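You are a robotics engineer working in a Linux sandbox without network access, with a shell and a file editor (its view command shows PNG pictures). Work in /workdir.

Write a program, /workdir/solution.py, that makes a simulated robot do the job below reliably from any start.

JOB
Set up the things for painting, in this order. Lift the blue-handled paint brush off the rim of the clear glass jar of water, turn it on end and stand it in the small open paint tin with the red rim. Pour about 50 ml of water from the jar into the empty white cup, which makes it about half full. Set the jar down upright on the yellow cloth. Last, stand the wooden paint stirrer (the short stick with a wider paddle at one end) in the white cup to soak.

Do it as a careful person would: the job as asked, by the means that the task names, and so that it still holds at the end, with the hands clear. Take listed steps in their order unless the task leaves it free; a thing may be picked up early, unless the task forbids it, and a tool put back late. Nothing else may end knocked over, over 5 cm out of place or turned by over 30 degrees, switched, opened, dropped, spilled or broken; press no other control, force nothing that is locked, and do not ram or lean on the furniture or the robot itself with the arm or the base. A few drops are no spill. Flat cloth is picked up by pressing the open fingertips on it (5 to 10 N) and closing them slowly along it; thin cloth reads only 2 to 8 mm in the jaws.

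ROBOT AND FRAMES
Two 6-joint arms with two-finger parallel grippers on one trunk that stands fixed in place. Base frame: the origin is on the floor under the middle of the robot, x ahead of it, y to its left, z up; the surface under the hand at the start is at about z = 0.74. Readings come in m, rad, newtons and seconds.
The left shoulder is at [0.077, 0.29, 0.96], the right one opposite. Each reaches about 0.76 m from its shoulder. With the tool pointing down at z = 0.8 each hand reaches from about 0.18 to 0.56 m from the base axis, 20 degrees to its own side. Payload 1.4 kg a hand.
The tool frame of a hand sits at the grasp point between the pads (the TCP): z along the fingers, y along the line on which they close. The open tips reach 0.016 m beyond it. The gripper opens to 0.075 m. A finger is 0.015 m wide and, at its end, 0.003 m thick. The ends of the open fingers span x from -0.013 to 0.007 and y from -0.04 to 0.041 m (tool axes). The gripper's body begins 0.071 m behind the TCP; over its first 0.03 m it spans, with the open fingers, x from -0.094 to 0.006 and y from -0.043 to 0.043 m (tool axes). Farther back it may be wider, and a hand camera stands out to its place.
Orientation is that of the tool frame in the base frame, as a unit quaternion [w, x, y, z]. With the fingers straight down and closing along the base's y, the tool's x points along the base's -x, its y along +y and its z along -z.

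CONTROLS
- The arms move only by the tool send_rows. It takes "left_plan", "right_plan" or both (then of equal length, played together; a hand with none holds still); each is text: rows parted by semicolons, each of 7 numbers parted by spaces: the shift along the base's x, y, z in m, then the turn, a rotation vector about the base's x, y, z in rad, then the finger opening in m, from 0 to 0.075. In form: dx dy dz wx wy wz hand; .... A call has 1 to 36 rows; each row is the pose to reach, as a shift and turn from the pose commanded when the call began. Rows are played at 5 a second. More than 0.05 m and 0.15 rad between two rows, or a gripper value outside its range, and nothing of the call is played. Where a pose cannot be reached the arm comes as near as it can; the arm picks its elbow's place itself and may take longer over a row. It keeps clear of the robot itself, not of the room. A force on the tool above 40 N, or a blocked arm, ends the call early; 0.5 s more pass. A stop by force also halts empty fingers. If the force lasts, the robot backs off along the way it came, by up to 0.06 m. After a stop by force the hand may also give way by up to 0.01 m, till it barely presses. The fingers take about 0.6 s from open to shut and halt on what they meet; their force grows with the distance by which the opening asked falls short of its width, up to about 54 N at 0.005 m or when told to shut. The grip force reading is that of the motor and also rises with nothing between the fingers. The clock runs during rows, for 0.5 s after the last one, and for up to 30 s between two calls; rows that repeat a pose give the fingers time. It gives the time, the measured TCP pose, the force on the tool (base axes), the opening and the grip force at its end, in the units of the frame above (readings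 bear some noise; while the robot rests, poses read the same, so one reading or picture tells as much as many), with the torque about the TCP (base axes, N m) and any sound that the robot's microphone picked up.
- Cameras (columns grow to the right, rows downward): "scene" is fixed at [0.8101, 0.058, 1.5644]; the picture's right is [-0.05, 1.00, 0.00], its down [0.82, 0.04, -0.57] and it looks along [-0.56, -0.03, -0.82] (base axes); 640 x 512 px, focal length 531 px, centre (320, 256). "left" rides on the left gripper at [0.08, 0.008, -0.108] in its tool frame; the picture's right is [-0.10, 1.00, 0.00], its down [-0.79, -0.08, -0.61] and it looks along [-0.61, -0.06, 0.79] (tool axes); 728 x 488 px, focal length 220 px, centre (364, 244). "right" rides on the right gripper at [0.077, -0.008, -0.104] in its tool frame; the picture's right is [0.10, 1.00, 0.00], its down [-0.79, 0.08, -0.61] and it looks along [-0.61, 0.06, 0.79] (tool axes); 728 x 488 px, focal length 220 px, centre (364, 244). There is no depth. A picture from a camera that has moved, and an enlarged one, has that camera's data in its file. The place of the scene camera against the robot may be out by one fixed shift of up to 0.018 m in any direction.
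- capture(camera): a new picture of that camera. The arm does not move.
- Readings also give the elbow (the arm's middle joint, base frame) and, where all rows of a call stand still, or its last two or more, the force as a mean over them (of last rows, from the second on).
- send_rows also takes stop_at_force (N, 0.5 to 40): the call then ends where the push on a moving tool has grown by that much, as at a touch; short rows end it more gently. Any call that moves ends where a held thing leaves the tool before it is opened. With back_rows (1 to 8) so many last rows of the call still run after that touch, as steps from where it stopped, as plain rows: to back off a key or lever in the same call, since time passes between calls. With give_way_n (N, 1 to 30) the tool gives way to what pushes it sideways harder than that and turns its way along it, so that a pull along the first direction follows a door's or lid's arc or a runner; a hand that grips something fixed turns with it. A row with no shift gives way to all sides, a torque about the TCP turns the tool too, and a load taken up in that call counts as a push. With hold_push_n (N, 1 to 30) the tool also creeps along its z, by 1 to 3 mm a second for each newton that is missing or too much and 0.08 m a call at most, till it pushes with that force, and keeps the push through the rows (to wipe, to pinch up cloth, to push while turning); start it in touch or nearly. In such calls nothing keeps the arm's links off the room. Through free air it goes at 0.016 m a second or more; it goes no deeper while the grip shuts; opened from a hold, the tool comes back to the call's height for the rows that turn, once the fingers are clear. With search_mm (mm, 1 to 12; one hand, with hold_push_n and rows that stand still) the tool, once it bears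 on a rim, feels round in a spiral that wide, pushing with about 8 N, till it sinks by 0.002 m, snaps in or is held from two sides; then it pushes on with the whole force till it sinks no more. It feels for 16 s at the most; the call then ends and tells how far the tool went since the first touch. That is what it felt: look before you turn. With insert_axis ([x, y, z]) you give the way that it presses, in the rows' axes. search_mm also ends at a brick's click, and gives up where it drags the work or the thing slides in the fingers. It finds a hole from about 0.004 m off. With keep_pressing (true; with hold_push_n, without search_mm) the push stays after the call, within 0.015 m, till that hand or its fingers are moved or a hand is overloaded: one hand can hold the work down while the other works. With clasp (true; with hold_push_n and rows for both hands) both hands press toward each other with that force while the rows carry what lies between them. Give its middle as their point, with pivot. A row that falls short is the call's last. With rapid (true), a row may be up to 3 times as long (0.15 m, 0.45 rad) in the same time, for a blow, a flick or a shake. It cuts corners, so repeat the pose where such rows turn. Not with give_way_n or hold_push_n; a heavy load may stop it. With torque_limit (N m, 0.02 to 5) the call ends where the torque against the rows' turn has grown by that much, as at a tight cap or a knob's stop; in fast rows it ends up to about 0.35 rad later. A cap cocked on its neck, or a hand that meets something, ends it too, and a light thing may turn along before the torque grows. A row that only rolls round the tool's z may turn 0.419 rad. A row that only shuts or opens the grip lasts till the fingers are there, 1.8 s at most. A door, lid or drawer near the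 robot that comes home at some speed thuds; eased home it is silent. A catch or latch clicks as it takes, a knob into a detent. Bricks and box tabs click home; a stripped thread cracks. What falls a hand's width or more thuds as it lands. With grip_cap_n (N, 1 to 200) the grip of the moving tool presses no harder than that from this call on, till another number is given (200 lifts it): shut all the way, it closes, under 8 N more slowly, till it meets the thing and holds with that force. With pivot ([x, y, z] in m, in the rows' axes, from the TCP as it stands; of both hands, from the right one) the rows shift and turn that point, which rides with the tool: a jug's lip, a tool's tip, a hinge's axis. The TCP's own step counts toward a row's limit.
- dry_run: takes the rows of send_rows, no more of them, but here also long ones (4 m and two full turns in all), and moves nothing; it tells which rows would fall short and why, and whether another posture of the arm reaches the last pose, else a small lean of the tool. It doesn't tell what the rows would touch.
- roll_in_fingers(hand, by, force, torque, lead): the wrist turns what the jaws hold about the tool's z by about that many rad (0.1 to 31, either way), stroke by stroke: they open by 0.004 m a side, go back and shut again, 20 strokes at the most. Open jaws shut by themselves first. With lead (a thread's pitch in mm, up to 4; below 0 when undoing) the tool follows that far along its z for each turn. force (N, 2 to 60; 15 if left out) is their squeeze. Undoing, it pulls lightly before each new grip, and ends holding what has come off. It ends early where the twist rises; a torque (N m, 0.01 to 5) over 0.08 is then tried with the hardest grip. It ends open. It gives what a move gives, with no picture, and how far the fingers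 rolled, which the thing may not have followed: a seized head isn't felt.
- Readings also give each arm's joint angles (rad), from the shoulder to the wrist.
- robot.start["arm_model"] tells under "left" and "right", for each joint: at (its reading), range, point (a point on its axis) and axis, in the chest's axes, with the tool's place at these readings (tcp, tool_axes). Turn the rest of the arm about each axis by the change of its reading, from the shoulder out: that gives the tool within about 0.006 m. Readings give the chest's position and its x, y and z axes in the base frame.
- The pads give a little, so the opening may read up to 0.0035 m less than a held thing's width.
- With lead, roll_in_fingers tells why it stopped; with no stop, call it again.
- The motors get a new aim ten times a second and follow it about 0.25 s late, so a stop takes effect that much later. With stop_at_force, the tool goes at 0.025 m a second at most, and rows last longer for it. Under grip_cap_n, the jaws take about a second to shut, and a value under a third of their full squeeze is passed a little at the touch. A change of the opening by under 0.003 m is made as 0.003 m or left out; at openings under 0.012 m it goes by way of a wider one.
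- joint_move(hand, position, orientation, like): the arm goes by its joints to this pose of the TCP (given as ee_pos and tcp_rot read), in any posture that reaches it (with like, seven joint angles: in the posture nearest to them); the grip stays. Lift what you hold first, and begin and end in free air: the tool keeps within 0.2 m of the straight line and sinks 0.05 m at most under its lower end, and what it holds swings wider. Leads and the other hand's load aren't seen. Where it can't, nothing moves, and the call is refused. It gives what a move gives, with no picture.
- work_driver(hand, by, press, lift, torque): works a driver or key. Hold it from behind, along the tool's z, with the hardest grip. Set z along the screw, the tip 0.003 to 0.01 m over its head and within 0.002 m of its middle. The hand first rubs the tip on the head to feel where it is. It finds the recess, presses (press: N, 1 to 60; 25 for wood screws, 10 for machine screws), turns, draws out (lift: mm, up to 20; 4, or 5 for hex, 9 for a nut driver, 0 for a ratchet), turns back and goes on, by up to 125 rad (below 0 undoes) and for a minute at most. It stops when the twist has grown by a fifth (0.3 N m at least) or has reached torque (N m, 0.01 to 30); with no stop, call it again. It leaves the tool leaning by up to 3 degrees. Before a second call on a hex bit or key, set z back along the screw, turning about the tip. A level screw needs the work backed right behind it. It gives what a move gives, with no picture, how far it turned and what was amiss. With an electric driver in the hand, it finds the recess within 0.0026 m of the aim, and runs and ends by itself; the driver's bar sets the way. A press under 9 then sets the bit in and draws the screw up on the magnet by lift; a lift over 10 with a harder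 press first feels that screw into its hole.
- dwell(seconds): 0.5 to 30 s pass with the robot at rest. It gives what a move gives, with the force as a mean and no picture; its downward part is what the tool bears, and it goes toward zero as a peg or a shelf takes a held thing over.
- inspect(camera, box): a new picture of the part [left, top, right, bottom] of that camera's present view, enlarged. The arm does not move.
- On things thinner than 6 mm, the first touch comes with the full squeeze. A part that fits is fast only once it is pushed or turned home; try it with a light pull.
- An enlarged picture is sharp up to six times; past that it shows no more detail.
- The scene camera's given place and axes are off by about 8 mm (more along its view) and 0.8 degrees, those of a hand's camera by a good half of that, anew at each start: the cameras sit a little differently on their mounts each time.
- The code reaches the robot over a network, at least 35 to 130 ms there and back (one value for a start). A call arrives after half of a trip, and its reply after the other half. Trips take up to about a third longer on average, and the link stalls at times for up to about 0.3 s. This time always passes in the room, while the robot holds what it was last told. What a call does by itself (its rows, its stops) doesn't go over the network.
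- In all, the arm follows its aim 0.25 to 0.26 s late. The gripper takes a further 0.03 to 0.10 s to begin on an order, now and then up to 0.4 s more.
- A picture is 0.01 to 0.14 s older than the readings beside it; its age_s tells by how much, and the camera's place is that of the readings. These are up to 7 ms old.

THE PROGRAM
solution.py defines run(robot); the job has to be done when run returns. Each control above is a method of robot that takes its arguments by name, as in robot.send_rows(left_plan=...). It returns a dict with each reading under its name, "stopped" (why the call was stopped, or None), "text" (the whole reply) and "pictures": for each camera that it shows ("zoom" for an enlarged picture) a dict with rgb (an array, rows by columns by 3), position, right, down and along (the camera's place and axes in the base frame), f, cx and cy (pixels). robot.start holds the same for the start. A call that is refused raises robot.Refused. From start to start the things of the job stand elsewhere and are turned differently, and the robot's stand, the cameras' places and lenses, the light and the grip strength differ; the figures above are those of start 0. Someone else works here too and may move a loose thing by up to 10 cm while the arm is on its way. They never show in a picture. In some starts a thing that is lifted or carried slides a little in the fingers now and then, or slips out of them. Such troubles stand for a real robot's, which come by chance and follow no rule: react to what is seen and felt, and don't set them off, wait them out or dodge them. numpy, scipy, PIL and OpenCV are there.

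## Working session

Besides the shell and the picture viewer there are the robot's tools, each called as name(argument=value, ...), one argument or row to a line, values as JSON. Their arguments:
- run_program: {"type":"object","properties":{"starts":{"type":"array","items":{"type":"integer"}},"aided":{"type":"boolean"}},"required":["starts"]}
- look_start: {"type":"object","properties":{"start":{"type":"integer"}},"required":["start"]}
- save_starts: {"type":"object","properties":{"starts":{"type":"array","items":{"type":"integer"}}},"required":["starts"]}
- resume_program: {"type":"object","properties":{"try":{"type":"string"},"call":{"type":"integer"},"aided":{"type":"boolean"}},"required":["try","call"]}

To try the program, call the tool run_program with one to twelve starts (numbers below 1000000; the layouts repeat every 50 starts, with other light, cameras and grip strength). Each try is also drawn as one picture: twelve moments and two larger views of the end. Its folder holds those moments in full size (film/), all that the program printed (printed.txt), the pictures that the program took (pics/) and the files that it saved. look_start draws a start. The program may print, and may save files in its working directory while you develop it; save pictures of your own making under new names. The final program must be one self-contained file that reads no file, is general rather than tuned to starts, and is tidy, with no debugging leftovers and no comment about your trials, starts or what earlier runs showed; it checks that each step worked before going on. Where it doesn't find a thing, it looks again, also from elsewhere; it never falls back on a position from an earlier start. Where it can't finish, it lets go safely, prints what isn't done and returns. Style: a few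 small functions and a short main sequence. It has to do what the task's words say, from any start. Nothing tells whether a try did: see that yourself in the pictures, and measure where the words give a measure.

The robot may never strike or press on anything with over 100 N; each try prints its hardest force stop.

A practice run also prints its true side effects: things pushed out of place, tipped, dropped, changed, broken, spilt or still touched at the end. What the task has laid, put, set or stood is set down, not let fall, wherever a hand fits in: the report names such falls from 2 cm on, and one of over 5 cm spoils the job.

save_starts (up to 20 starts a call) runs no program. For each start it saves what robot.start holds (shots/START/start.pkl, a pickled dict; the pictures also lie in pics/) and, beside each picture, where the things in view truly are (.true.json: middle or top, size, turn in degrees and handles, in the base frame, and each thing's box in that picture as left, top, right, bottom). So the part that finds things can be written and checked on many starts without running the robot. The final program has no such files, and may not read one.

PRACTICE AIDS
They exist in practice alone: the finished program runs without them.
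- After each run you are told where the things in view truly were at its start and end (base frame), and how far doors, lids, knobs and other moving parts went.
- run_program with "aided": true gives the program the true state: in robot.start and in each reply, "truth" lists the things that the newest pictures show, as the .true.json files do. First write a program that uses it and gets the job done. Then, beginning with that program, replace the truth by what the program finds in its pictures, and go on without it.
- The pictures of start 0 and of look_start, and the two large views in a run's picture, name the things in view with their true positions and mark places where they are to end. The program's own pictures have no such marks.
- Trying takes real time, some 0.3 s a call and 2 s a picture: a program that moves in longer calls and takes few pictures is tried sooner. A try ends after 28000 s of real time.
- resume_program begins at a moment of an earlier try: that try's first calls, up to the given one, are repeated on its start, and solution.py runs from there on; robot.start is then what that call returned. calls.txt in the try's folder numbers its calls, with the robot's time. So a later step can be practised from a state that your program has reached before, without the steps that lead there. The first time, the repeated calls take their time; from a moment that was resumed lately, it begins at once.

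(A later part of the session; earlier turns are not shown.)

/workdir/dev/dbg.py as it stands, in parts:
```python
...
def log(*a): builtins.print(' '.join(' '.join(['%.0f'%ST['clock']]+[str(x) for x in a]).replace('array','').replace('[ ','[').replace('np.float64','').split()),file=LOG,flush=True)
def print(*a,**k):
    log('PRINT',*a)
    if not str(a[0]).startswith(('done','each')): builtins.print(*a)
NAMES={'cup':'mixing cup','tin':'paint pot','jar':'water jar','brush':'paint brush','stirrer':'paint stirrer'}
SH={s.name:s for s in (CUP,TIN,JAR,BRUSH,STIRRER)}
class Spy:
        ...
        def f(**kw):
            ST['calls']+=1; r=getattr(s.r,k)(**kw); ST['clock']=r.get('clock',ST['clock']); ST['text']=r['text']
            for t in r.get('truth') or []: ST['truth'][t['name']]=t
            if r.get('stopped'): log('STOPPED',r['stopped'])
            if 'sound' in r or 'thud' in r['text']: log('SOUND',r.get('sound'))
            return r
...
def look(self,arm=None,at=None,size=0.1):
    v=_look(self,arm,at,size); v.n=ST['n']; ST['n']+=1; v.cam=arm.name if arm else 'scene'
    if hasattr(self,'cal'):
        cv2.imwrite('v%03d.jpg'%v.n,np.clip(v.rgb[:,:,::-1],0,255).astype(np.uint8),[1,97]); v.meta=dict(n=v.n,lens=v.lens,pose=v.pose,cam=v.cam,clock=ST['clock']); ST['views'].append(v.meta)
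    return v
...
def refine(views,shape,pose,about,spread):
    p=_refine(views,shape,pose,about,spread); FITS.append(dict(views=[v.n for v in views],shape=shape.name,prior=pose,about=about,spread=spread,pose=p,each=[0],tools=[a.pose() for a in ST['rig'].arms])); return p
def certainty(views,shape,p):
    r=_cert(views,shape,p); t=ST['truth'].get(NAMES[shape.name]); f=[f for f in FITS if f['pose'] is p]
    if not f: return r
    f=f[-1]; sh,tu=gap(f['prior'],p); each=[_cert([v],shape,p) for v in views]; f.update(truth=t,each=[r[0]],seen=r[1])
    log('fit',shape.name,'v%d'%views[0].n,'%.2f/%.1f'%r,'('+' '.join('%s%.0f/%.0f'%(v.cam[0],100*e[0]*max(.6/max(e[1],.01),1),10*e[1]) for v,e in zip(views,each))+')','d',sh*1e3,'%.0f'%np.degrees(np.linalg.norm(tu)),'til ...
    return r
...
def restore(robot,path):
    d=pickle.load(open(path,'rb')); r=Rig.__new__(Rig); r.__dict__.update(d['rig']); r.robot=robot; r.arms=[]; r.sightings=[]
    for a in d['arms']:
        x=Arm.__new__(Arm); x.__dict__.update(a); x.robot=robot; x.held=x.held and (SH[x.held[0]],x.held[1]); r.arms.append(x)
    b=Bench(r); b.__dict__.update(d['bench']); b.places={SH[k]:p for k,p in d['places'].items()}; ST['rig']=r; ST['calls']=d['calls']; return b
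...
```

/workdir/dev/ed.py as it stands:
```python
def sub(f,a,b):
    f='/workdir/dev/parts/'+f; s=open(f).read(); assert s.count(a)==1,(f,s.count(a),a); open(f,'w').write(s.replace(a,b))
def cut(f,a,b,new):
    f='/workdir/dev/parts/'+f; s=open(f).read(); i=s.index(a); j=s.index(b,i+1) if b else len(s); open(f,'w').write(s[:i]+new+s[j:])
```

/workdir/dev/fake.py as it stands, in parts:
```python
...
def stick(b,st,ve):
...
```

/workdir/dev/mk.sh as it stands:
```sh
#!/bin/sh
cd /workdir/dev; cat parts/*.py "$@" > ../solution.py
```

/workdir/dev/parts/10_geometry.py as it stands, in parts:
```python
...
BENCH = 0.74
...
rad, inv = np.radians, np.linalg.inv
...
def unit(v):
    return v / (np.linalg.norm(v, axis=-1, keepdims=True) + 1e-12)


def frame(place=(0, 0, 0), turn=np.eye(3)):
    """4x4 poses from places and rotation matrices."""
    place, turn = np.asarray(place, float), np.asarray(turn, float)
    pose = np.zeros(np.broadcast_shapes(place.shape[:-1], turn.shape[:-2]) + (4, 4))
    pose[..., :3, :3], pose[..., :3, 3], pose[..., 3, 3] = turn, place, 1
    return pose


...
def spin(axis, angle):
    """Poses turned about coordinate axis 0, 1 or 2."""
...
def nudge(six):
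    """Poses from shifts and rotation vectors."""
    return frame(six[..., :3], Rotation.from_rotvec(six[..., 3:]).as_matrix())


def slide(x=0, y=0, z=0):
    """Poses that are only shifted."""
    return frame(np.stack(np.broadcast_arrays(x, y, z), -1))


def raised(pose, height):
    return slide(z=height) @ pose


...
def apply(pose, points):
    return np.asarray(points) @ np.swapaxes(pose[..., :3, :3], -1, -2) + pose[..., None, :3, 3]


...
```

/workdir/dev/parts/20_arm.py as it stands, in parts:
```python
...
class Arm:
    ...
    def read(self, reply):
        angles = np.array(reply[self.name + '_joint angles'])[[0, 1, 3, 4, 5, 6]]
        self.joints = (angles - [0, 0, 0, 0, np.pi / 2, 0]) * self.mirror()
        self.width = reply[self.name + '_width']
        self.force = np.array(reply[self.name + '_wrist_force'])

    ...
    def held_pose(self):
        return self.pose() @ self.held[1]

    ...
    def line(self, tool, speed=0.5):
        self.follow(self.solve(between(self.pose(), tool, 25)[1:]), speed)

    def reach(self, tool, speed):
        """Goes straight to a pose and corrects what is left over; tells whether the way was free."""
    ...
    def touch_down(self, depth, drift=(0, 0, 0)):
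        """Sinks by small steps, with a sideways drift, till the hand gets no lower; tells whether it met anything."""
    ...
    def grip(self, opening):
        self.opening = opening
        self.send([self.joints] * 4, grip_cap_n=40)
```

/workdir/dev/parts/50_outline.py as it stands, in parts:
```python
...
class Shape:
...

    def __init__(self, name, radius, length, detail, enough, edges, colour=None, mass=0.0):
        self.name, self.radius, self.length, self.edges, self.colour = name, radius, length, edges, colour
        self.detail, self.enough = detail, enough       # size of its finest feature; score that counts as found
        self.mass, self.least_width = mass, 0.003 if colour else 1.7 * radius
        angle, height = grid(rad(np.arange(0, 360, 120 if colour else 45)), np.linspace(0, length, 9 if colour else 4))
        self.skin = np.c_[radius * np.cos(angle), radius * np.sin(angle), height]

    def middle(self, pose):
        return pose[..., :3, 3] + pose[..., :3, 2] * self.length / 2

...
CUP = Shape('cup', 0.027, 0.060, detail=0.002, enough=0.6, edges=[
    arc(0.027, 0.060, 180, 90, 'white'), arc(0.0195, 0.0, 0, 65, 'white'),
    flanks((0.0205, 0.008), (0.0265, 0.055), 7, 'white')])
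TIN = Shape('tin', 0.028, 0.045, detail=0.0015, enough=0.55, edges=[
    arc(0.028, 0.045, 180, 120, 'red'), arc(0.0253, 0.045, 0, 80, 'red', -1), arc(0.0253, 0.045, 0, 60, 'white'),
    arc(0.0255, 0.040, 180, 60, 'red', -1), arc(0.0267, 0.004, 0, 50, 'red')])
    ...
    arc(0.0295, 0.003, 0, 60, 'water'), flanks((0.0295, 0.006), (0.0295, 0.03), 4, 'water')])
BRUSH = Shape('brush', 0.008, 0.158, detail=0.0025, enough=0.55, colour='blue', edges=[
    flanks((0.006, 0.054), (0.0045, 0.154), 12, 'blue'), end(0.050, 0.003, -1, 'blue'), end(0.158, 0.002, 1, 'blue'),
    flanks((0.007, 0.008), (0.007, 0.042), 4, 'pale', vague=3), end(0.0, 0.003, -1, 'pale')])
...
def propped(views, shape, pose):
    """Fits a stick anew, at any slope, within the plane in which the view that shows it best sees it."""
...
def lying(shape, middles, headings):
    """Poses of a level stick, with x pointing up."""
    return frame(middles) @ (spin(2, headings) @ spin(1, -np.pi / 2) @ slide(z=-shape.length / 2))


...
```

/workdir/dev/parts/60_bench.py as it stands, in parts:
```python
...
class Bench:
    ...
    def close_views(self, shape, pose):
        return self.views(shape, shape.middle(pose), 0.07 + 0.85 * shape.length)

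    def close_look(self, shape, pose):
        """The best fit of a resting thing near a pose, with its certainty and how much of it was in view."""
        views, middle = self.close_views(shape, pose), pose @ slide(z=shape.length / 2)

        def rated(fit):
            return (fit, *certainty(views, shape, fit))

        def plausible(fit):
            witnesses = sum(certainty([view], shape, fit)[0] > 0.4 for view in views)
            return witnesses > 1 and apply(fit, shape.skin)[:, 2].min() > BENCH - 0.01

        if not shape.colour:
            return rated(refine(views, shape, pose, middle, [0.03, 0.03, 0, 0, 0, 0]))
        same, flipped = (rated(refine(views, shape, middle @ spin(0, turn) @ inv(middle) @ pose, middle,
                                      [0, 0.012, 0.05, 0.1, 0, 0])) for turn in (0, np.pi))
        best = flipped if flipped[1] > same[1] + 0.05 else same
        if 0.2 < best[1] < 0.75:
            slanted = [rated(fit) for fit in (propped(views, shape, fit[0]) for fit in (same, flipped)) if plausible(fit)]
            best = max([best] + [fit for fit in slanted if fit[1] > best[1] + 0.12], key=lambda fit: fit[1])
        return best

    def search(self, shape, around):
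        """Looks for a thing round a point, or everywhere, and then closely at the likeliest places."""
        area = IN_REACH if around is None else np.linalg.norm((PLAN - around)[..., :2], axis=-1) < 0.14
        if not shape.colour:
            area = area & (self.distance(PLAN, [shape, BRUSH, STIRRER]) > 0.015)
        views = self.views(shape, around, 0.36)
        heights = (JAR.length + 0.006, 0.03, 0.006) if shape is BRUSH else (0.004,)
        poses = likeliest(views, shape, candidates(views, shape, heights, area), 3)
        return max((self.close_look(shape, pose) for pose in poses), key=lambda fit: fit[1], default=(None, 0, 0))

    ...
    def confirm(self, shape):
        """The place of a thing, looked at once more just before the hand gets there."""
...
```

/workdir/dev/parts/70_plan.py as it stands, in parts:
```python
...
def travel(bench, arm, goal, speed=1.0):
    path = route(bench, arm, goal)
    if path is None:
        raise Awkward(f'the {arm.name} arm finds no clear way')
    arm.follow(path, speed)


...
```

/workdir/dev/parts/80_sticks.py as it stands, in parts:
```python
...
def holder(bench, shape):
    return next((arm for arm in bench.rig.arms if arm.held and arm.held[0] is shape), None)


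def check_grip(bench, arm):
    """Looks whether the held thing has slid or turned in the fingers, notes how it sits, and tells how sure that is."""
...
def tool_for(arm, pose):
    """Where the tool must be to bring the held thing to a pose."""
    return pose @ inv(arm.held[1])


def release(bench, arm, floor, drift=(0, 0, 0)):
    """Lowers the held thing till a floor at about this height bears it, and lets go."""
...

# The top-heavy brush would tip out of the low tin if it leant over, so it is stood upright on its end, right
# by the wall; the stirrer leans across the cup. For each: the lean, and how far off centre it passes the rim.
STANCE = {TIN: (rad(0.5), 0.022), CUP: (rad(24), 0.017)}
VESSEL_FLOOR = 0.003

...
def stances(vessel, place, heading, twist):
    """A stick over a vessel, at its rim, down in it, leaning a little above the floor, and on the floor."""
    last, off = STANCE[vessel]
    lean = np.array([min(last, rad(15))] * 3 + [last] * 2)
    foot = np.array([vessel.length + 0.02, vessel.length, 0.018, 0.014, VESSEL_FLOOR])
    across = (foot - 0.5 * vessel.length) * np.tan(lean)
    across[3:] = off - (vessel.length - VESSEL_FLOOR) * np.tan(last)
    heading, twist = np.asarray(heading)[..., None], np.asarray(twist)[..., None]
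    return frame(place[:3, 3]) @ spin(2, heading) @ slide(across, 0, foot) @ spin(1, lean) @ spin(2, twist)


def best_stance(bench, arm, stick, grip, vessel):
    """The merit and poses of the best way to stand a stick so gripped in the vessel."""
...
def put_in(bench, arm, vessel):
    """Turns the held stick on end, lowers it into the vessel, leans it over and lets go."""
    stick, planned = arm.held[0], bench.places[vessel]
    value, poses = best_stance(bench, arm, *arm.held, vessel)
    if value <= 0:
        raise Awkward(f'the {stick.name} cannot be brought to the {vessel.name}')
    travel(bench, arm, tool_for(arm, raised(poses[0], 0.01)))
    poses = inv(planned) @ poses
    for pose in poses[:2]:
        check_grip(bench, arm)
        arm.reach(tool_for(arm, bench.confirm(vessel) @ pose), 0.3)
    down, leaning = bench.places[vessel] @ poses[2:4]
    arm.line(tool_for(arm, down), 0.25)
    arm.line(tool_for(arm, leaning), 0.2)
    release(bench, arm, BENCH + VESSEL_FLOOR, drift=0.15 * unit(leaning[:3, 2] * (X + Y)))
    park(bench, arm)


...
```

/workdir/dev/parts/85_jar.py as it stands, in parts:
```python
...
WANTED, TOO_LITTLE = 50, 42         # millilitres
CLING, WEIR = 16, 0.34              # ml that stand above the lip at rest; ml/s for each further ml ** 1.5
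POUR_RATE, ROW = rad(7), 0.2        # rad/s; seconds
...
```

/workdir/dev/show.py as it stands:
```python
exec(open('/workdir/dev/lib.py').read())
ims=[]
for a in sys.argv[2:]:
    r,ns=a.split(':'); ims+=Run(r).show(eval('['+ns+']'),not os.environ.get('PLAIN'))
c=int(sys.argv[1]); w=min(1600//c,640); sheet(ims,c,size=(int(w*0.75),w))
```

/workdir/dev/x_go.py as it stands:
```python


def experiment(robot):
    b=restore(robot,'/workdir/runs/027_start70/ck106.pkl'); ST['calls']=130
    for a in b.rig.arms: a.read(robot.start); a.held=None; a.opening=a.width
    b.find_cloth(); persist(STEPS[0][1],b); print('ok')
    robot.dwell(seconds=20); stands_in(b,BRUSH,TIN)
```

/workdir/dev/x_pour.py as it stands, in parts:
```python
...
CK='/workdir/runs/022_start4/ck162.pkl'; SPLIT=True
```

```bash
cd /workdir/runs; cut -c1-175 031_start70/log.txt | awk '$1>=255 && $1<=313' | grep -vE "\(([slr])[-0-9]+/[0-9]+\) d" | head -48
```

```text
259 reach #243 (np.True_, 'right', ([0.8, 1.2, 2.1]), 'w34.2', ([3.7, 4.8, -2.9])) (13s)
259 fit brush v95 0.78/2.2 (s91/5 l48/10 r79/7) d [-0.7 -0.3 -0.1] 1 tilt 63 err [-6.1 -40.1 -20.1] 23 0.738
259 fit brush v95 0.81/2.3 (s80/8 l68/8 r85/8) d [3.2 44.1 22.1] 1 tilt 117 err [-4. 4.3 2.2] 23 0.738
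264 reach #249 (np.True_, 'right', ([-2.2, -2.2, -0.8]), 'w34.2', ([-1. , -2.5, -1.4])) (15s)
266 grip #250 w10.1 (9s)
268 CHECKPOINT holding brush 251 249MB
268 pick_up #251 None (69s)
280 travel #253 ('right', ([60.5, 25.6, 121.8, -44.7, 2.5, -1.9])) (47s)
280 fit brush v98 0.56/1.9 (s51/7 l49/7 r67/6) d [-0. -2.8 -2.3] 0 tilt 1 err [-9.2 2.5 -48.4] 86 0.859
280 fit brush v98 0.50/2.0 (s56/7 l48/7 r45/6) d [-0.5 -3. -11.3] 0 tilt 1 err [-9.7 2.3 -57.4] 86 0.859
280 fit brush v98 0.52/2.0 (s60/7 l47/7 r45/6) d [-2.7 -6.8 -11.5] 3 tilt 4 err [-10. 1.7 -57.7] 86 0.859
280 fit tin v101 0.99/1.9 (s99/10 l97/9) d [-0.8 -1. 0. ] 0 tilt 0 err [-5.2 3.4 -0.5] 0 0.74
284 reach #259 (np.True_, 'right', ([-0.5, 0.6, 1.4]), 'w10.1', ([1. , 0.3, 0.5])) (8s)
284 fit brush v103 0.61/1.9 (s59/7 l59/7 r67/6) d [0.8 -1.2 -1.2] 0 tilt 1 err [-8.4 2.6 -49.6] 86 0.851
284 fit brush v103 0.55/2.0 (s58/7 l59/7 r50/6) d [0.7 -1.4 -6.2] 0 tilt 1 err [-8.5 2.4 -54.6] 86 0.851
284 fit brush v103 0.56/2.0 (s62/7 l63/7 r45/6) d [-2.3 -6.2 -8.2] 4 tilt 4 err [-8.8 2.2 -56.8] 86 0.851
284 fit tin v106 0.99/1.8 (s99/9 l98/9) d [-0.1 0. 0. ] 0 tilt 0 err [-5.3 3.4 -0.5] 0 0.74
289 reach #266 (np.True_, 'right', ([-1.1, 0.7, -1. ]), 'w10.1', ([0.4, -0.3, 3.9])) (11s)
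301 touch_down #277 (True, ([331.7, 197.7, 735.4]), ([-1.7, -3. , 1.3])) (15s)
303 SOUND None
303 grip #278 w18.1 (2s)
304 grip #279 w34.2 (2s)
313 fit tin v108 0.98/1.6 (s98/8 l97/8) d [-0.1 -0.3 0. ] 0 tilt 0 err [-5.3 3.2 -0.5] 0 0.74
313 fit brush v110 0.23/2.0 (s1/10 l77/10) d [0.1 5.8 -1.8] 3 tilt 45 err [-75.2 -67. 51.3] 90 0.736
313 PRINT the brush has not stayed in the tin; trying again
313 fit tin v112 0.98/2.0 (s98/10 l97/10) d [0.4 0.5 0. ] 0 tilt 0 err [-4.9 3.7 -0.5] 0 0.74
313 fit brush v114 0.23/2.0 (s1/10 l78/10) d [0.7 5.4 -3.8] 3 tilt 45 err [-74.2 -67. 49.5] 90 0.736
313 fit tin v116 0.98/2.0 (s98/10 l96/10) d [0.1 0.1 0. ] 0 tilt 0 err [-4.8 3.7 -0.5] 0 0.74
313 fit brush v121 0.87/2.0 (s86/10 l91/10) d [6. -4.1 0. ] 3 tilt 90 err [-5.2 6.4 -1. ] 90 0.736
313 fit brush v121 0.82/1.6 (s83/8 l79/8) d [-20.3 -46.9 0. ] 1 tilt 90 err [-27. -38.6 -1. ] 90 0.736
313 fit brush v123 0.81/1.6 (s82/8 l78/8) d [4.2 -0.8 0. ] 2 tilt 90 err [-27.1 -38.6 -1. ] 90 0.736
313 fit brush v123 0.88/1.9 (s87/9 l91/10) d [23.7 45.4 0. ] 0 tilt 90 err [-5.2 6.3 -1. ] 90 0.736
313 fit brush v125 0.66/2.0 (s85/10 l5/10) d [-0.6 -1.5 0. ] 0 tilt 90 err [12.1 -7.4 23. ] 90 0.736
313 fit brush v125 0.66/1.7 (s83/9 l1/8) d [-20.4 -45.1 0. ] 0 tilt 90 err [-7.4 -51.1 23. ] 90 0.736
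313 best_stick_grasp #300 ((0.021), 'left', ([-14.8, 22.9, 132.8, 16.1, -19.6, -77.5])) (0s)
```

View /workdir/runs/031_start70/film.png

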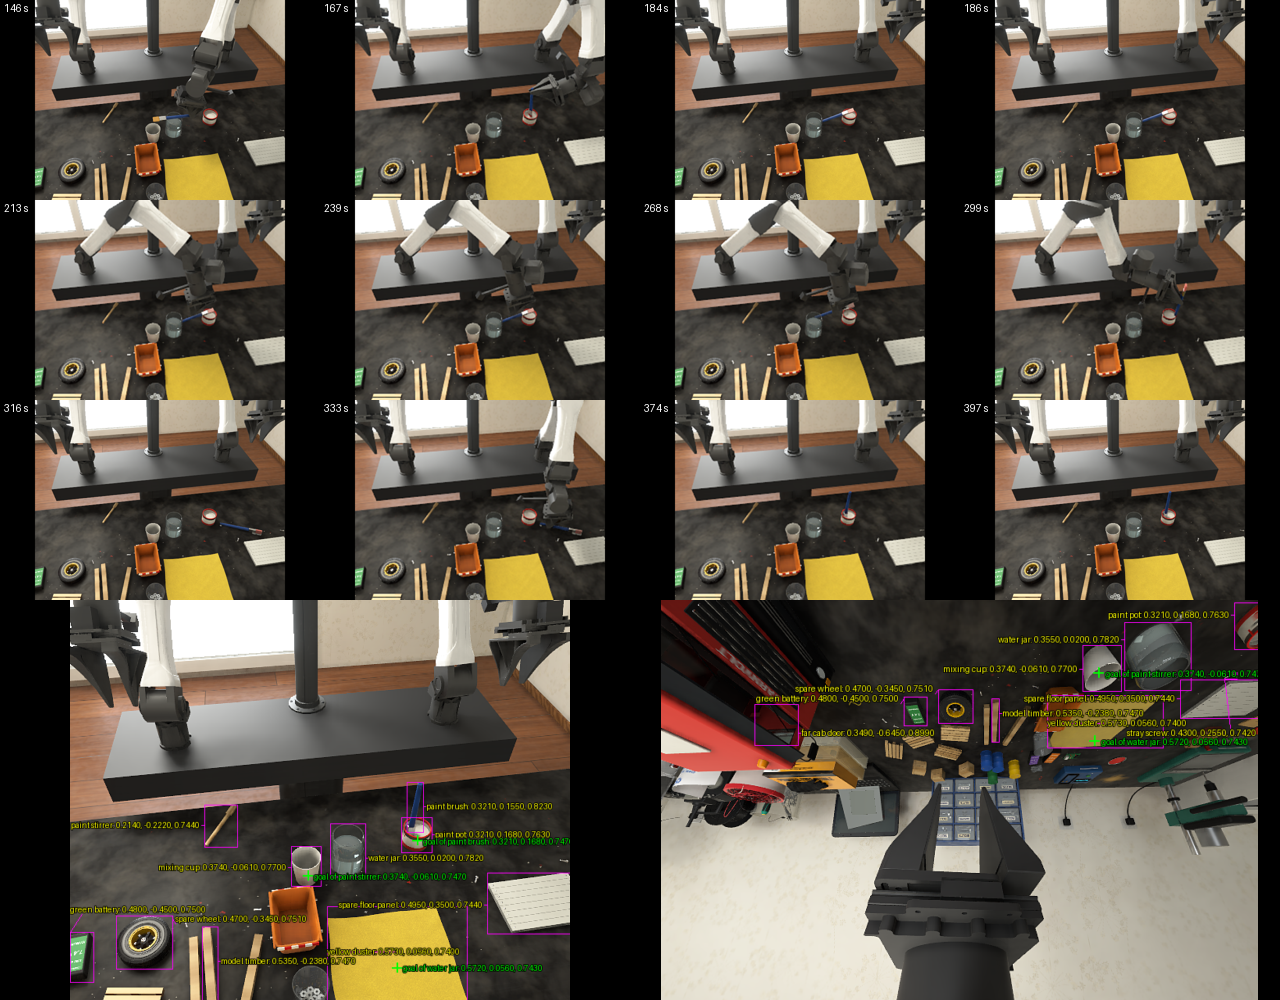

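```bash
cd /workdir/dev; python3 - <<'E'
from ed import *
cut('60_bench.py','        views, middle = self.close_views(shape, pose), pose @ slide(z=shape.length / 2)','    def search(self','''        views, middle = self.close_views(shape, pose), pose @ slide(z=shape.length / 2)

        def rated(fit):
            score, seen = certainty(views, shape, fit)
            return fit, score * (apply(fit, shape.skin)[:, 2].min() > BENCH - 0.01), seen

        def witnesses(fit):
            return sum(certainty([view], shape, fit)[0] > 0.4 for view in views)

        if not shape.colour:
            return rated(refine(views, shape, pose, middle, [0.03, 0.03, 0, 0, 0, 0]))
        same, flipped = (rated(refine(views, shape, middle @ spin(0, turn) @ inv(middle) @ pose, middle,
                                      [0, 0.012, 0.05, 0.1, 0, 0])) for turn in (0, np.pi))
        best = flipped if flipped[1] * min(flipped[2] / (same[2] + 1e-6), 1) > same[1] + 0.05 else same
        if 0.2 < best[1] < 0.75:
            slanted = [rated(propped(views, shape, fit[0])) for fit in (same, flipped)]
            better = [fit for fit in slanted if fit[1] > best[1] + 0.12 and witnesses(fit[0]) > 1]
            best = max(better, key=lambda fit: fit[1] * fit[2], default=best)
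        return best

''')
s=open('dbg.py').read()
s=s.replace("    if not f: return r\n","    if not f or len(views)<len(f[-1]['views']): return r\n")
s=s.replace("def certainty(views,shape,p):","_prop=propped\ndef propped(views,shape,pose):\n    p=_prop(views,shape,pose); FITS[-1]['pose']=p; return p\ndef certainty(views,shape,p):")
open('dbg.py','w').write(s)
E
./mk.sh dbg.py x_go.py
```

```text
(no output)
```

resume_program(
  try="027_start70",
  call=130,
  aided=true,
)

```text
start 70: the program ran to its end; ended at 347 s after 120 calls; force stops 0; side effects: none; picture: runs/032_start70/film.png
truly, at the start (base frame, m): paint brush middle [0.356, 0.021, 0.83], turned -90.0 degrees; paint pot middle [0.322, 0.175, 0.763], turned -33.0 degrees; water jar middle [0.355, 0.02, 0.782], turned -90.0 degrees; mixing cup middle [0.374, -0.061, 0.77], turned 81.0 degrees; yellow duster middle [0.573, 0.056, 0.74], its own corners [[0.473, 0.16, 0.741], [0.467, -0.038, 0.741], [0.666, -0.044, 0.742], [0.672, 0.153, 0.741]], 100% lying open; paint stirrer middle [0.214, -0.222, 0.744], turned 151.0 degrees; model skip middle [0.48, -0.095, 0.763], turned 0.0 degrees; model timber middle [0.535, -0.238, 0.747], turned -85.0 degrees; model timber middle [0.56, -0.175, 0.747], turned -104.0 degrees; spare wheel middle [0.47, -0.345, 0.751], turned -90.0 degrees; spare floor panel middle [0.495, 0.35, 0.744], turned -90.0 degrees; model timber middle [0.55, -0.26, 0.747], turned -86.0 degrees; cup of nuts middle [0.605, -0.085, 0.77], turned -90.0 degrees; model pallet middle [0.575, -0.355, 0.745], turned -99.0 degrees
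truly, at the end (base frame, m): paint brush middle [0.342, 0.145, 0.806], turned 131.0 degrees; paint pot middle [0.321, 0.172, 0.763], turned -31.0 degrees; water jar middle [0.355, 0.02, 0.782], turned -90.0 degrees; mixing cup middle [0.374, -0.061, 0.77], turned 81.0 degrees; yellow duster middle [0.573, 0.056, 0.74], its own corners [[0.473, 0.16, 0.741], [0.467, -0.038, 0.741], [0.666, -0.044, 0.742], [0.672, 0.153, 0.741]], 100% lying open; paint stirrer middle [0.214, -0.222, 0.744], turned 151.0 degrees; stray screw middle [0.43, 0.255, 0.742], turned -35.0 degrees; far cab door middle [0.349, -0.645, 0.899], turned to 0.0 degrees (shut 0.0, open 80.0); spare wheel middle [0.47, -0.345, 0.751], turned -90.0 degrees; spare floor panel middle [0.495, 0.35, 0.744], turned -90.0 degrees; stray screw middle [0.432, -0.157, 0.742], turned -106.0 degrees; green battery middle [0.48, -0.45, 0.75], turned -86.0 degrees; model timber middle [0.535, -0.238, 0.747], turned -85.0 degrees
truly, parts that move: far cab door turns from 0 (shut) to 80 (open) degrees: 0 at the start, 0 to 0 on the way, 0 at the end
the brush had to be laid where it is easier to take; trying again
the brush is not where it was; trying again
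ok
```

```bash
cd /workdir/runs; cut -c1-175 032_start70/log.txt | awk '$1>=200' | grep -v "fit tin" | tail -48; cd ../dev;  PLAIN=1 python3 show.py 3 "032_start70:$(ls ../runs/032_start70/v*.jpg | tail -12 | sed 's/.*v0*//;s/.jpg//' | sed -n '1,2p;7,8p;11,12p' | tr '\n' ',')"
```

```text
235 grip #173 w17.6 (2s)
236 grip #174 w33.5 (2s)
239 PRINT the brush had to be laid where it is easier to take; trying again
239 fit brush v32 0.88/2.7 (s94/10 l82/8 r84/9) d [2.2 -0.9 0. ] 3 tilt 90 err [-2.5 4.1 -0.3] 11 0.737
239 fit brush v32 0.82/2.1 (s76/9 l88/5 r90/7) d [11.2 -50.6 0.6] 2 tilt 90 err [-0.3 -45.6 0.1] 11 0.737
239 best_stick_grasp #181 ((0.021), 'right', ([16.1, 24.8, 143.6, 8.9, -17.5, 102.5])) (0s)
251 travel #183 ('right', ([ 9.8, 8. , 140.5, 30.9, -18.3, 95.5])) (13s)
251 fit brush v35 0.90/2.9 (s94/10 l85/10 r87/10) d [1.6 0.1 0. ] 1 tilt 90 err [-1.9 4.2 -0.3] 11 0.737
251 fit brush v35 0.79/2.4 (s77/9 l83/7 r81/8) d [ 1.9 -50.2 0.4] 1 tilt 90 err [ 0.2 -46. 0.1] 11 0.737
254 reach #187 (np.True_, 'right', ([1.5, 0.5, 0.1]), 'w33.7', ([-0.5, -1. , 1.7])) (3s)
254 fit brush v38 0.93/2.4 (s96/7 l88/10 r93/7) d [1.5 51.8 -0.4] 0 tilt 90 err [-2.6 3.9 -0.7] 1 0.738
254 fit brush v38 0.68/3.0 (s71/10 l66/10 r66/10) d [3.4 1.8 0. ] 0 tilt 90 err [-0.7 -46. -0.3] 1 0.738
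254 PRINT the brush is not where it was; trying again
254 fit brush v43 0.89/2.5 (s96/7 l87/10 r84/8) d [-0.9 0.1 -0. ] 1 tilt 90 err [-2.7 4.1 -0.7] 1 0.738
254 fit brush v43 0.68/2.9 (s79/9 l65/10 r60/10) d [ 2.4 -49.8 0.4] 0 tilt 90 err [-0.6 -45.8 -0.3] 1 0.738
254 best_stick_grasp #195 ((0.019), 'right', ([29.5, 28.9, 131.6, 8.4, -37.3, -56.3])) (0s)
268 travel #197 ('right', ([19.4, 17.3, 128.8, 31.1, -39.3, -69.2])) (12s)
268 fit brush v46 0.77/2.7 (s95/7 l88/10 r60/10) d [1.1 -0.4 0. ] 1 tilt 90 err [-2.7 3.7 -0.7] 1 0.738
268 fit brush v46 0.70/2.8 (s78/9 l66/10 r63/9) d [ 1.6 -49.9 0.4] 0 tilt 90 err [-1. -45.8 -0.3] 1 0.738
270 reach #201 (np.True_, 'right', ([1.8, 0. , 0.7]), 'w33.7', ([2.5, -0.2, 0.1])) (3s)
270 fit brush v49 0.73/2.7 (s96/7 l86/10 r53/10) d [-0.1 0.4 -0. ] 0 tilt 90 err [-2.6 4.1 -0.7] 1 0.738
270 fit brush v49 0.68/2.6 (s78/8 l77/8 r56/9) d [ 3.4 -49.2 0.4] 1 tilt 90 err [-0.7 -45.6 -0.3] 1 0.738
270 fit brush v49 0.76/2.7 (s95/7 l78/10 r62/10) d [-3. 0. -0.] 2 tilt 93 err [-2.8 4.2 0. ] 1 0.738
270 fit brush v49 0.68/2.7 (s78/9 l61/9 r61/9) d [-1.8 -0.2 -1. ] 2 tilt 87 err [-1.7 -45.7 -2.7] 1 0.738
277 reach #207 (np.True_, 'right', ([-0.6, 1.6, -1.3]), 'w33.5', ([-0.1, -3.8, 6.2])) (8s)
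279 grip #208 w20.4 (2s)
281 touch_down #210 (True, ([288.1, -78.4, 760.2]), ([-2. , -2. , 7.8])) (3s)
283 grip #212 w8.5 (3s)
285 CHECKPOINT holding brush 213 252MB
285 pick_up #213 None (47s)
297 travel #215 ('right', ([42.7, 55.7, 52.7, 65.9, -47.9, 98.4])) (22s)
297 fit brush v52 0.77/1.4 (s71/3 l75/7 r84/4) d [-2.6 1.3 1.3] 0 tilt 1 err [-7. 7.1 1. ] 88 0.815
297 fit brush v52 0.79/1.4 (s73/3 l75/7 r88/3) d [-2.1 0.7 3.8] 0 tilt 1 err [-6.5 6.5 3.4] 88 0.815
297 fit brush v52 0.76/1.3 (s83/3 l58/7 r92/3) d [3.4 -6.8 3. ] 4 tilt 5 err [-3.9 3.1 2.4] 88 0.815
301 reach #222 (np.True_, 'right', ([0. , 0.1, 0. ]), 'w8.5', ([0.9, 0.1, 0.7])) (3s)
301 fit brush v58 0.82/1.5 (s95/3 l76/7 r79/4) d [-2. 0.4 -1.7] 0 tilt 1 err [-8.5 8.1 0.2] 88 0.803
301 fit brush v58 0.81/1.5 (s92/3 l76/7 r78/4) d [-1.5 0.1 -0.8] 0 tilt 1 err [-8. 7.8 1.1] 88 0.803
301 fit brush v58 0.87/1.4 (s92/3 l77/7 r92/4) d [-0. -1.9 -2.1] 1 tilt 2 err [-7.5 7.1 -0.2] 88 0.803
307 reach #231 (np.True_, 'right', ([1.1, 0.1, 3. ]), 'w8.5', ([7.7, 5.5, 0.8])) (4s)
314 touch_down #237 (True, ([297. , 189.9, 743.7]), ([4.3, 1.9, 1.7])) (24s)
316 grip #238 w16.7 (8s)
317 grip #239 w33.6 (8s)
325 fit brush v66 0.94/2.0 (s94/10 l96/10) d [-0.4 1.2 2.4] 2 tilt 42 err [-4.3 4.2 -0.8] 131 0.742
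325 CHECKPOINT step 245 252MB
325 persist #245 None (338s)
325 PRINT ok
346 fit brush v70 0.95/2.0 (s94/10 l96/10) d [-1.6 2.2 4.6] 3 tilt 43 err [-5. 4.6 0.1] 131 0.742
346 end 371s 252MB
```

View /workdir/dev/m0.png

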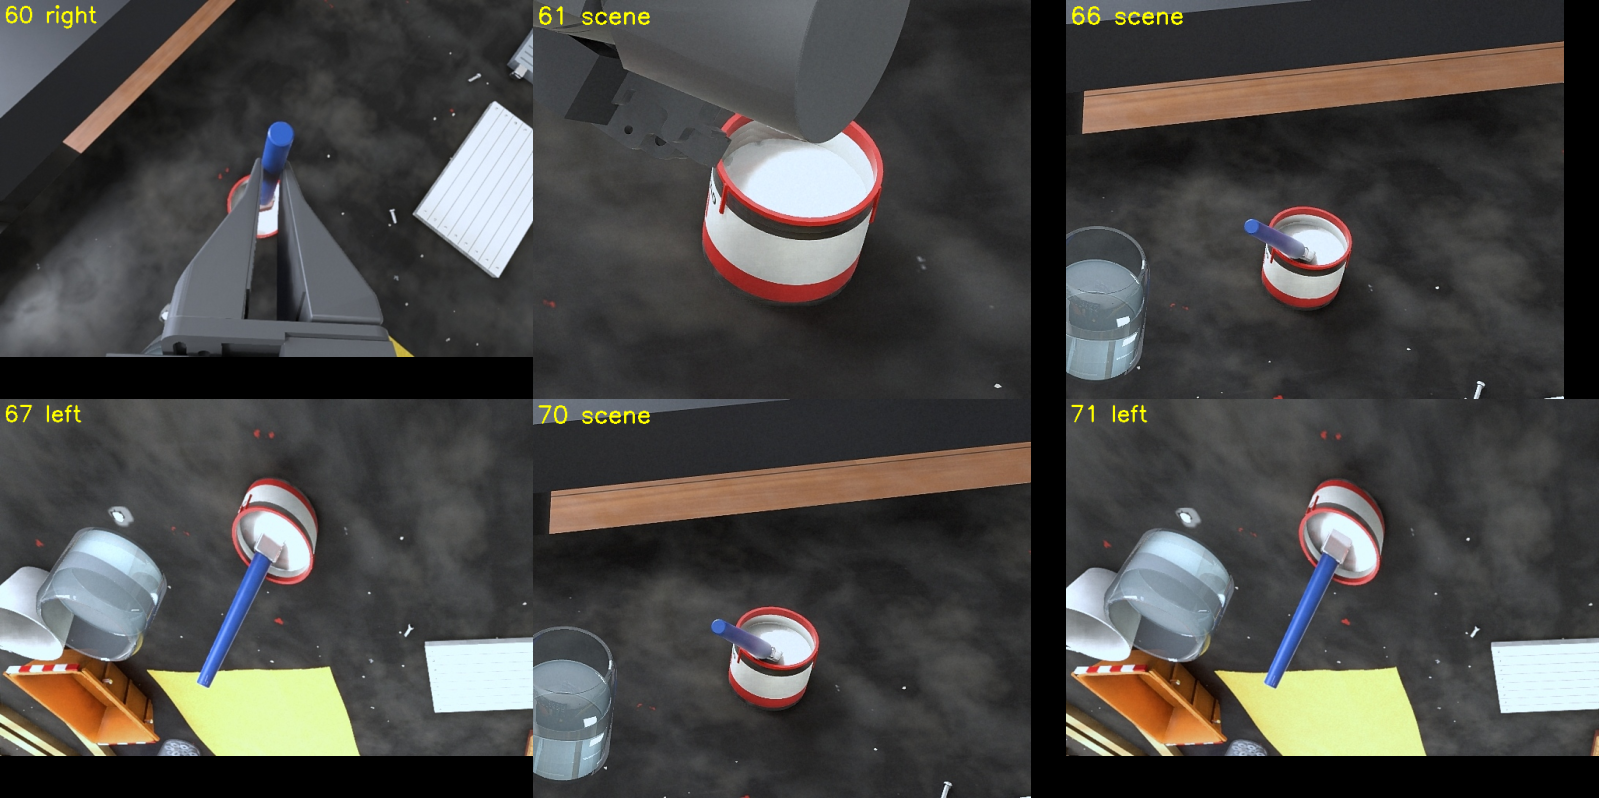

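```bash
cd /workdir/dev; python3 - <<'E'
from ed import *
cut('80_sticks.py','# The top-heavy brush','VESSEL_FLOOR = ','''# The top-heavy brush may tip out of the low tin as it leans over, so it is stood upright on its end: brought up to
# the wall and eased off it again. The stirrer leans across the cup. For each: the lean, how far off centre it
# passes the rim, and how it drifts outward as it sinks to the floor.
STANCE = {TIN: (rad(0.3), 0.022, -0.2), CUP: (rad(24), 0.017, 0.15)}
''')
sub('80_sticks.py','    last, off = STANCE[vessel]\n','    last, off, _ = STANCE[vessel]\n')
sub('80_sticks.py','drift=0.15 * unit(','drift=STANCE[vessel][2] * unit(')
E
cat > x_rel.py <<'E'


def tell(b,tag,pic=False):
    v=b.rig.look(None,b.places[TIN][:3,3]+0.07*Z,0.2) if pic else b.rig.robot.capture(camera='scene')
    t,p=ST['truth']['paint brush'],ST['truth']['paint pot']
    log('T',tag,'v%d'%v.n if pic else '',(np.array(t['centre'])-p['centre'])*1e3,90-t['tilt'],'yaw',t['yaw'],t['foot_top_z'],'pot',p['centre'],p['tilt']); return t['tilt']
def experiment(robot):
    b=restore(robot,CK); arm=holder(b,BRUSH); stick=BRUSH; vessel=TIN
    planned=b.places[TIN]; value,poses=best_stance(b,arm,*arm.held,vessel)
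    travel(b,arm,tool_for(arm,raised(poses[0],0.01))); poses=inv(planned)@poses
    for pose in poses[:2]:
        check_grip(b,arm); arm.reach(tool_for(arm,b.confirm(vessel)@pose),0.3)
    out=unit(poses[3][:3,2]*(X+Y)); side=np.cross(Z,out); log('out',out*100)
    for k,extra in enumerate((0,1,-1,1.7,-1.7,0,3,4)):
        down,leaning=b.places[vessel]@poses[2:4]
        m=frame(leaning[:3,3]+0.03*Z); R=m@nudge(np.r_[0,0,0,side*rad(extra)])@inv(m)
        arm.line(tool_for(arm,R@down),0.25); arm.line(tool_for(arm,R@leaning),0.2); tell(b,('wall',extra))
        arm.touch_down(0.05,-0.2*out); tell(b,'floor'); foot=arm.held_pose()[:3,3]
        arm.grip(arm.width+0.008); arm.held=None; arm.grip(0.034); robot.dwell(seconds=2)
        if abs(tell(b,'free',1)-90)>4: break
        arm.grip(0); arm.held=BRUSH,inv(arm.pose())@frame(foot,leaning[:3,:3]); arm.line(raised(arm.pose(),0.012),0.2); b.confirm(TIN)
E
ls ../runs/026_start60/ck* ../runs/026_start62/ck*; grep "holding brush" ../runs/026_start6[02]/log.txt;  (cat x_rel.py; echo "CK='/workdir/runs/026_start62/ck109.pkl'") > x_tmp.py; ./mk.sh dbg.py x_tmp.py
```

```text
../runs/026_start60/ck108.pkl
../runs/026_start60/ck139.pkl
../runs/026_start60/ck166.pkl
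../runs/026_start60/ck201.pkl
../runs/026_start60/ck246.pkl
../runs/026_start60/ck275.pkl
../runs/026_start60/ck299.pkl
../runs/026_start60/ck330.pkl
../runs/026_start60/ck90.pkl
../runs/026_start62/ck109.pkl
../runs/026_start62/ck193.pkl
../runs/026_start62/ck227.pkl
../runs/026_start62/ck262.pkl
../runs/026_start62/ck287.pkl
../runs/026_start62/ck320.pkl
../runs/026_start62/ck345.pkl
../runs/026_start62/ck383.pkl
../runs/026_start62/ck413.pkl
../runs/026_start62/ck90.pkl
../runs/026_start60/log.txt:171 CHECKPOINT holding brush 108 379MB
../runs/026_start62/log.txt:163 CHECKPOINT holding brush 109 378MB
../runs/026_start62/log.txt:243 CHECKPOINT holding brush 193 378MB
../runs/026_start62/log.txt:282 CHECKPOINT holding brush 227 378MB
```

resume_program(
  try="026_start62",
  call=109,
  aided=true,
)

```text
start 62: the program ran to its end; ended at 327 s after 157 calls; force stops 0; side effects: none; picture: runs/033_start62/film.png
truly, at the start (base frame, m): paint brush middle [0.406, 0.071, 0.83], turned -90.0 degrees; paint pot middle [0.425, 0.235, 0.763], turned -31.0 degrees; water jar middle [0.405, 0.07, 0.782], turned -90.0 degrees; mixing cup middle [0.402, -0.034, 0.77], turned 48.0 degrees; yellow duster middle [0.623, 0.106, 0.74], its own corners [[0.523, 0.21, 0.741], [0.517, 0.012, 0.741], [0.716, 0.006, 0.742], [0.722, 0.203, 0.741]], 100% lying open; paint stirrer middle [0.314, -0.228, 0.744], turned -80.0 degrees; model skip middle [0.53, -0.045, 0.763], turned 0.0 degrees; spare wheel middle [0.52, -0.295, 0.751], turned -90.0 degrees; model timber middle [0.585, -0.188, 0.747], turned -85.0 degrees; spare floor panel middle [0.545, 0.4, 0.744], turned -90.0 degrees; model timber middle [0.61, -0.125, 0.747], turned -104.0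 degrees; model timber middle [0.6, -0.21, 0.747], turned -86.0 degrees
truly, at the end (base frame, m): paint brush middle [0.421, 0.329, 0.772], turned -102.0 degrees; paint pot middle [0.414, 0.259, 0.763], turned -27.0 degrees; water jar middle [0.405, 0.07, 0.782], turned -90.0 degrees; mixing cup middle [0.402, -0.034, 0.77], turned 48.0 degrees; yellow duster middle [0.623, 0.106, 0.74], its own corners [[0.523, 0.21, 0.741], [0.517, 0.012, 0.741], [0.716, 0.006, 0.742], [0.722, 0.203, 0.741]], 100% lying open; paint stirrer middle [0.314, -0.228, 0.744], turned -80.0 degrees; spare floor panel middle [0.545, 0.4, 0.744], turned -90.0 degrees; near cab door middle [0.225, -0.595, 0.899], turned to 0.0 degrees (shut 0.0, open 80.0); sanding block middle [0.68, 0.465, 0.753], turned -2.0 degrees; far cab door middle [0.399, -0.595, 0.899], turned to 0.0 degrees (shut 0.0, open 80.0); model skip middle [0.53, -0.045, 0.763], turned 0.0 degrees; plywood bracket blank middle [0.625, 0.555, 0.742], turned -103.0 degrees; loading ramp middle [0.52, 0.627, 0.746], turned -90.0 degrees; model truck middle [0.312, -0.807, 0.885], turned -90.0 degrees; cup of nuts middle [0.655, -0.035, 0.77], turned -90.0 degrees; tail light board middle [0.775, 0.12, 0.747], turned -90.0 degrees
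truly, parts that move: near cab door turns from 0 (shut) to 80 (open) degrees: 0 at the start, 0 to 0 on the way, 0 at the end; truck front wheels turns from 0 (shut) to 360 (open) degrees: -0 at the start, -0 to -0 on the way, -0 at the end; far cab door turns from 0 (shut) to 80 (open) degrees: 0 at the start, 0 to 0 on the way, 0 at the end
```

```bash
cd /workdir/dev; cut -c1-170 ../runs/033_start62/log.txt | grep -E " T |touch_down|out"
```

```text
177 out [50. 86.6 0. ]
181 T ('wall', 0) [4. 19. 66.] 2 yaw -124.0 [0.75, 0.909] pot [0.425, 0.235, 0.763] 0
186 touch_down #131 (True, ([431.2, 253.5, 743.9]), ([0.1, 0.8, 3.6])) (36s)
186 T floor [4. 18. 60.] 1 yaw -130.0 [0.744, 0.902] pot [0.425, 0.236, 0.763] 0
192 T free v11 [3. 17. 60.] 0 yaw -102.0 [0.744, 0.902] pot [0.425, 0.236, 0.763] 0
199 T ('wall', 1) [1. 18. 66.] 1 yaw -117.0 [0.75, 0.908] pot [0.424, 0.237, 0.763] 0
203 touch_down #148 (True, ([427.8, 253.4, 743.7]), ([1.3, -3.6, 0.3])) (18s)
203 T floor [1. 17. 60.] 1 yaw -140.0 [0.744, 0.902] pot [0.424, 0.238, 0.763] 0
209 T free v15 [-1. 16. 60.] 0 yaw -97.0 [0.744, 0.902] pot [0.424, 0.238, 0.763] 0
217 T ('wall', -1) [0. 16. 68.] -1 yaw 84.0 [0.752, 0.91] pot [0.424, 0.239, 0.763] 0
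222 touch_down #166 (True, ([429.5, 253.7, 743.4]), ([-0.9, 3. , 2.2])) (43s)
222 T floor [2. 13. 60.] -1 yaw 49.0 [0.744, 0.902] pot [0.423, 0.241, 0.763] 0
228 T free v19 [2. 13. 60.] 0 yaw -101.0 [0.744, 0.902] pot [0.423, 0.241, 0.763] 0
236 T ('wall', 1.7) [3. 18. 69.] 2 yaw -119.0 [0.753, 0.911] pot [0.423, 0.241, 0.763] 0
242 touch_down #185 (True, ([428.7, 257.1, 742.4]), ([1.2, -2.4, 4. ])) (36s)
242 T floor [3. 17. 60.] 1 yaw -140.0 [0.744, 0.902] pot [0.423, 0.241, 0.763] 0
247 T free v23 [2. 16. 60.] 0 yaw -100.0 [0.744, 0.902] pot [0.423, 0.241, 0.763] 0
255 T ('wall', -1.7) [1. 15. 69.] -2 yaw 52.0 [0.753, 0.911] pot [0.421, 0.246, 0.763] 0
261 touch_down #204 (True, ([426.6, 263. , 741.7]), ([0.4, 2.8, 4.4])) (32s)
261 T floor [1. 13. 60.] -2 yaw 61.0 [0.744, 0.902] pot [0.42, 0.248, 0.763] 0
267 T free v27 [3. 15. 60.] 0 yaw -102.0 [0.744, 0.902] pot [0.42, 0.248, 0.763] 0
275 T ('wall', 0) [1. 18. 71.] 1 yaw -132.0 [0.755, 0.913] pot [0.419, 0.25, 0.763] 0
281 touch_down #223 (True, ([420.7, 266.3, 740.5]), ([-1.5, 0.8, 3.2])) (33s)
281 T floor [1. 15. 60.] 0 yaw 156.0 [0.744, 0.902] pot [0.416, 0.253, 0.763] 0
287 T free v31 [-3. 16. 60.] 0 yaw -13.0 [0.744, 0.902] pot [0.416, 0.253, 0.763] 0
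294 T ('wall', 3) [5. 20. 72.] 3 yaw -141.0 [0.755, 0.914] pot [0.416, 0.254, 0.763] 0
300 touch_down #242 (True, ([421.2, 267.8, 740.1]), ([-1.4, 1.8, 2.5])) (31s)
300 T floor [5. 18. 60.] 2 yaw -142.0 [0.744, 0.903] pot [0.415, 0.255, 0.763] 0
306 T free v35 [3. 15. 60.] 0 yaw 164.0 [0.744, 0.902] pot [0.415, 0.255, 0.763] 0
314 T ('wall', 4) [5. 20. 73.] 4 yaw -138.0 [0.756, 0.915] pot [0.415, 0.258, 0.763] 0
321 touch_down #261 (True, ([417.9, 271.4, 739.7]), ([0.9, -1.8, 1.2])) (37s)
321 T floor [5. 18. 60.] 4 yaw -134.0 [0.744, 0.903] pot [0.414, 0.259, 0.763] 0
327 T free v39 [7. 70. 9.] 69 yaw -102.0 [0.738, 0.807] pot [0.414, 0.259, 0.763] 0
```

```bash
cd /workdir/dev; python3 - <<'E'
from ed import *
sub('80_sticks.py','TIN: (rad(0.3), 0.022, -0.2)','TIN: (0, 0.022, -0.16)')
sub('80_sticks.py','''    release(bench, arm, BENCH + VESSEL_FLOOR, drift=STANCE[vessel][2] * unit(leaning[:3, 2] * (X + Y)))
''','''    outward = unit((stick.middle(leaning) - bench.places[vessel][:3, 3]) * (X + Y))
    release(bench, arm, BENCH + VESSEL_FLOOR, STANCE[vessel][2] * outward)
''')
sub('50_outline.py','edges, colour=None, mass=0.0):','edges, colour=None, mass=0.0, slope=0.0):')
sub('50_outline.py','''        self.mass, self.least_width''','''        self.slope = slope                              # by which a stick lies toward its thinner end
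        self.mass, self.least_width''')
sub('50_outline.py',"enough=0.55, colour='blue', edges=[","enough=0.55, colour='blue', slope=rad(0.8), edges=[")
sub('50_outline.py','spin(1, -np.pi / 2) @ slide(z=-shape.length / 2))','spin(1, -np.pi / 2 - shape.slope) @ slide(z=-shape.length / 2))')
sub('50_outline.py','"""Poses of a level stick, with x pointing up."""','"""Poses of a stick that lies on something level, with x pointing up."""')
sub('85_jar.py','CLING, WEIR = 16,','CLING, WEIR = 15,')
E
./mk.sh dbg.py; cat sm.py
```

```text
# compact summary of runs
import sys,re,glob
for r in sys.argv[1:]:
  for d in sorted(glob.glob(f'/workdir/runs/{r}')):
    L=open(d+'/log.txt').read().splitlines(); o=[]
    for i,l in enumerate(L):
        if re.search(r'STOPPED|SOUND|PRINT (?!each|done)',l): o.append(re.sub(r'(\d+\.\d)\d+',r'\1',l.replace('PRINT ',''))[:90])
        m=re.match(r'(\d+) touch_down #(\d+) \((\w+), \(\[([^\]]*)',l)
        if m: o.append('td#%s%s%s'%(m[2],'' if m[3]=='True' else '!',' '+m[4].split()[-1].strip(',')))
    print(d.split('/')[-1],'|'.join(o))
```

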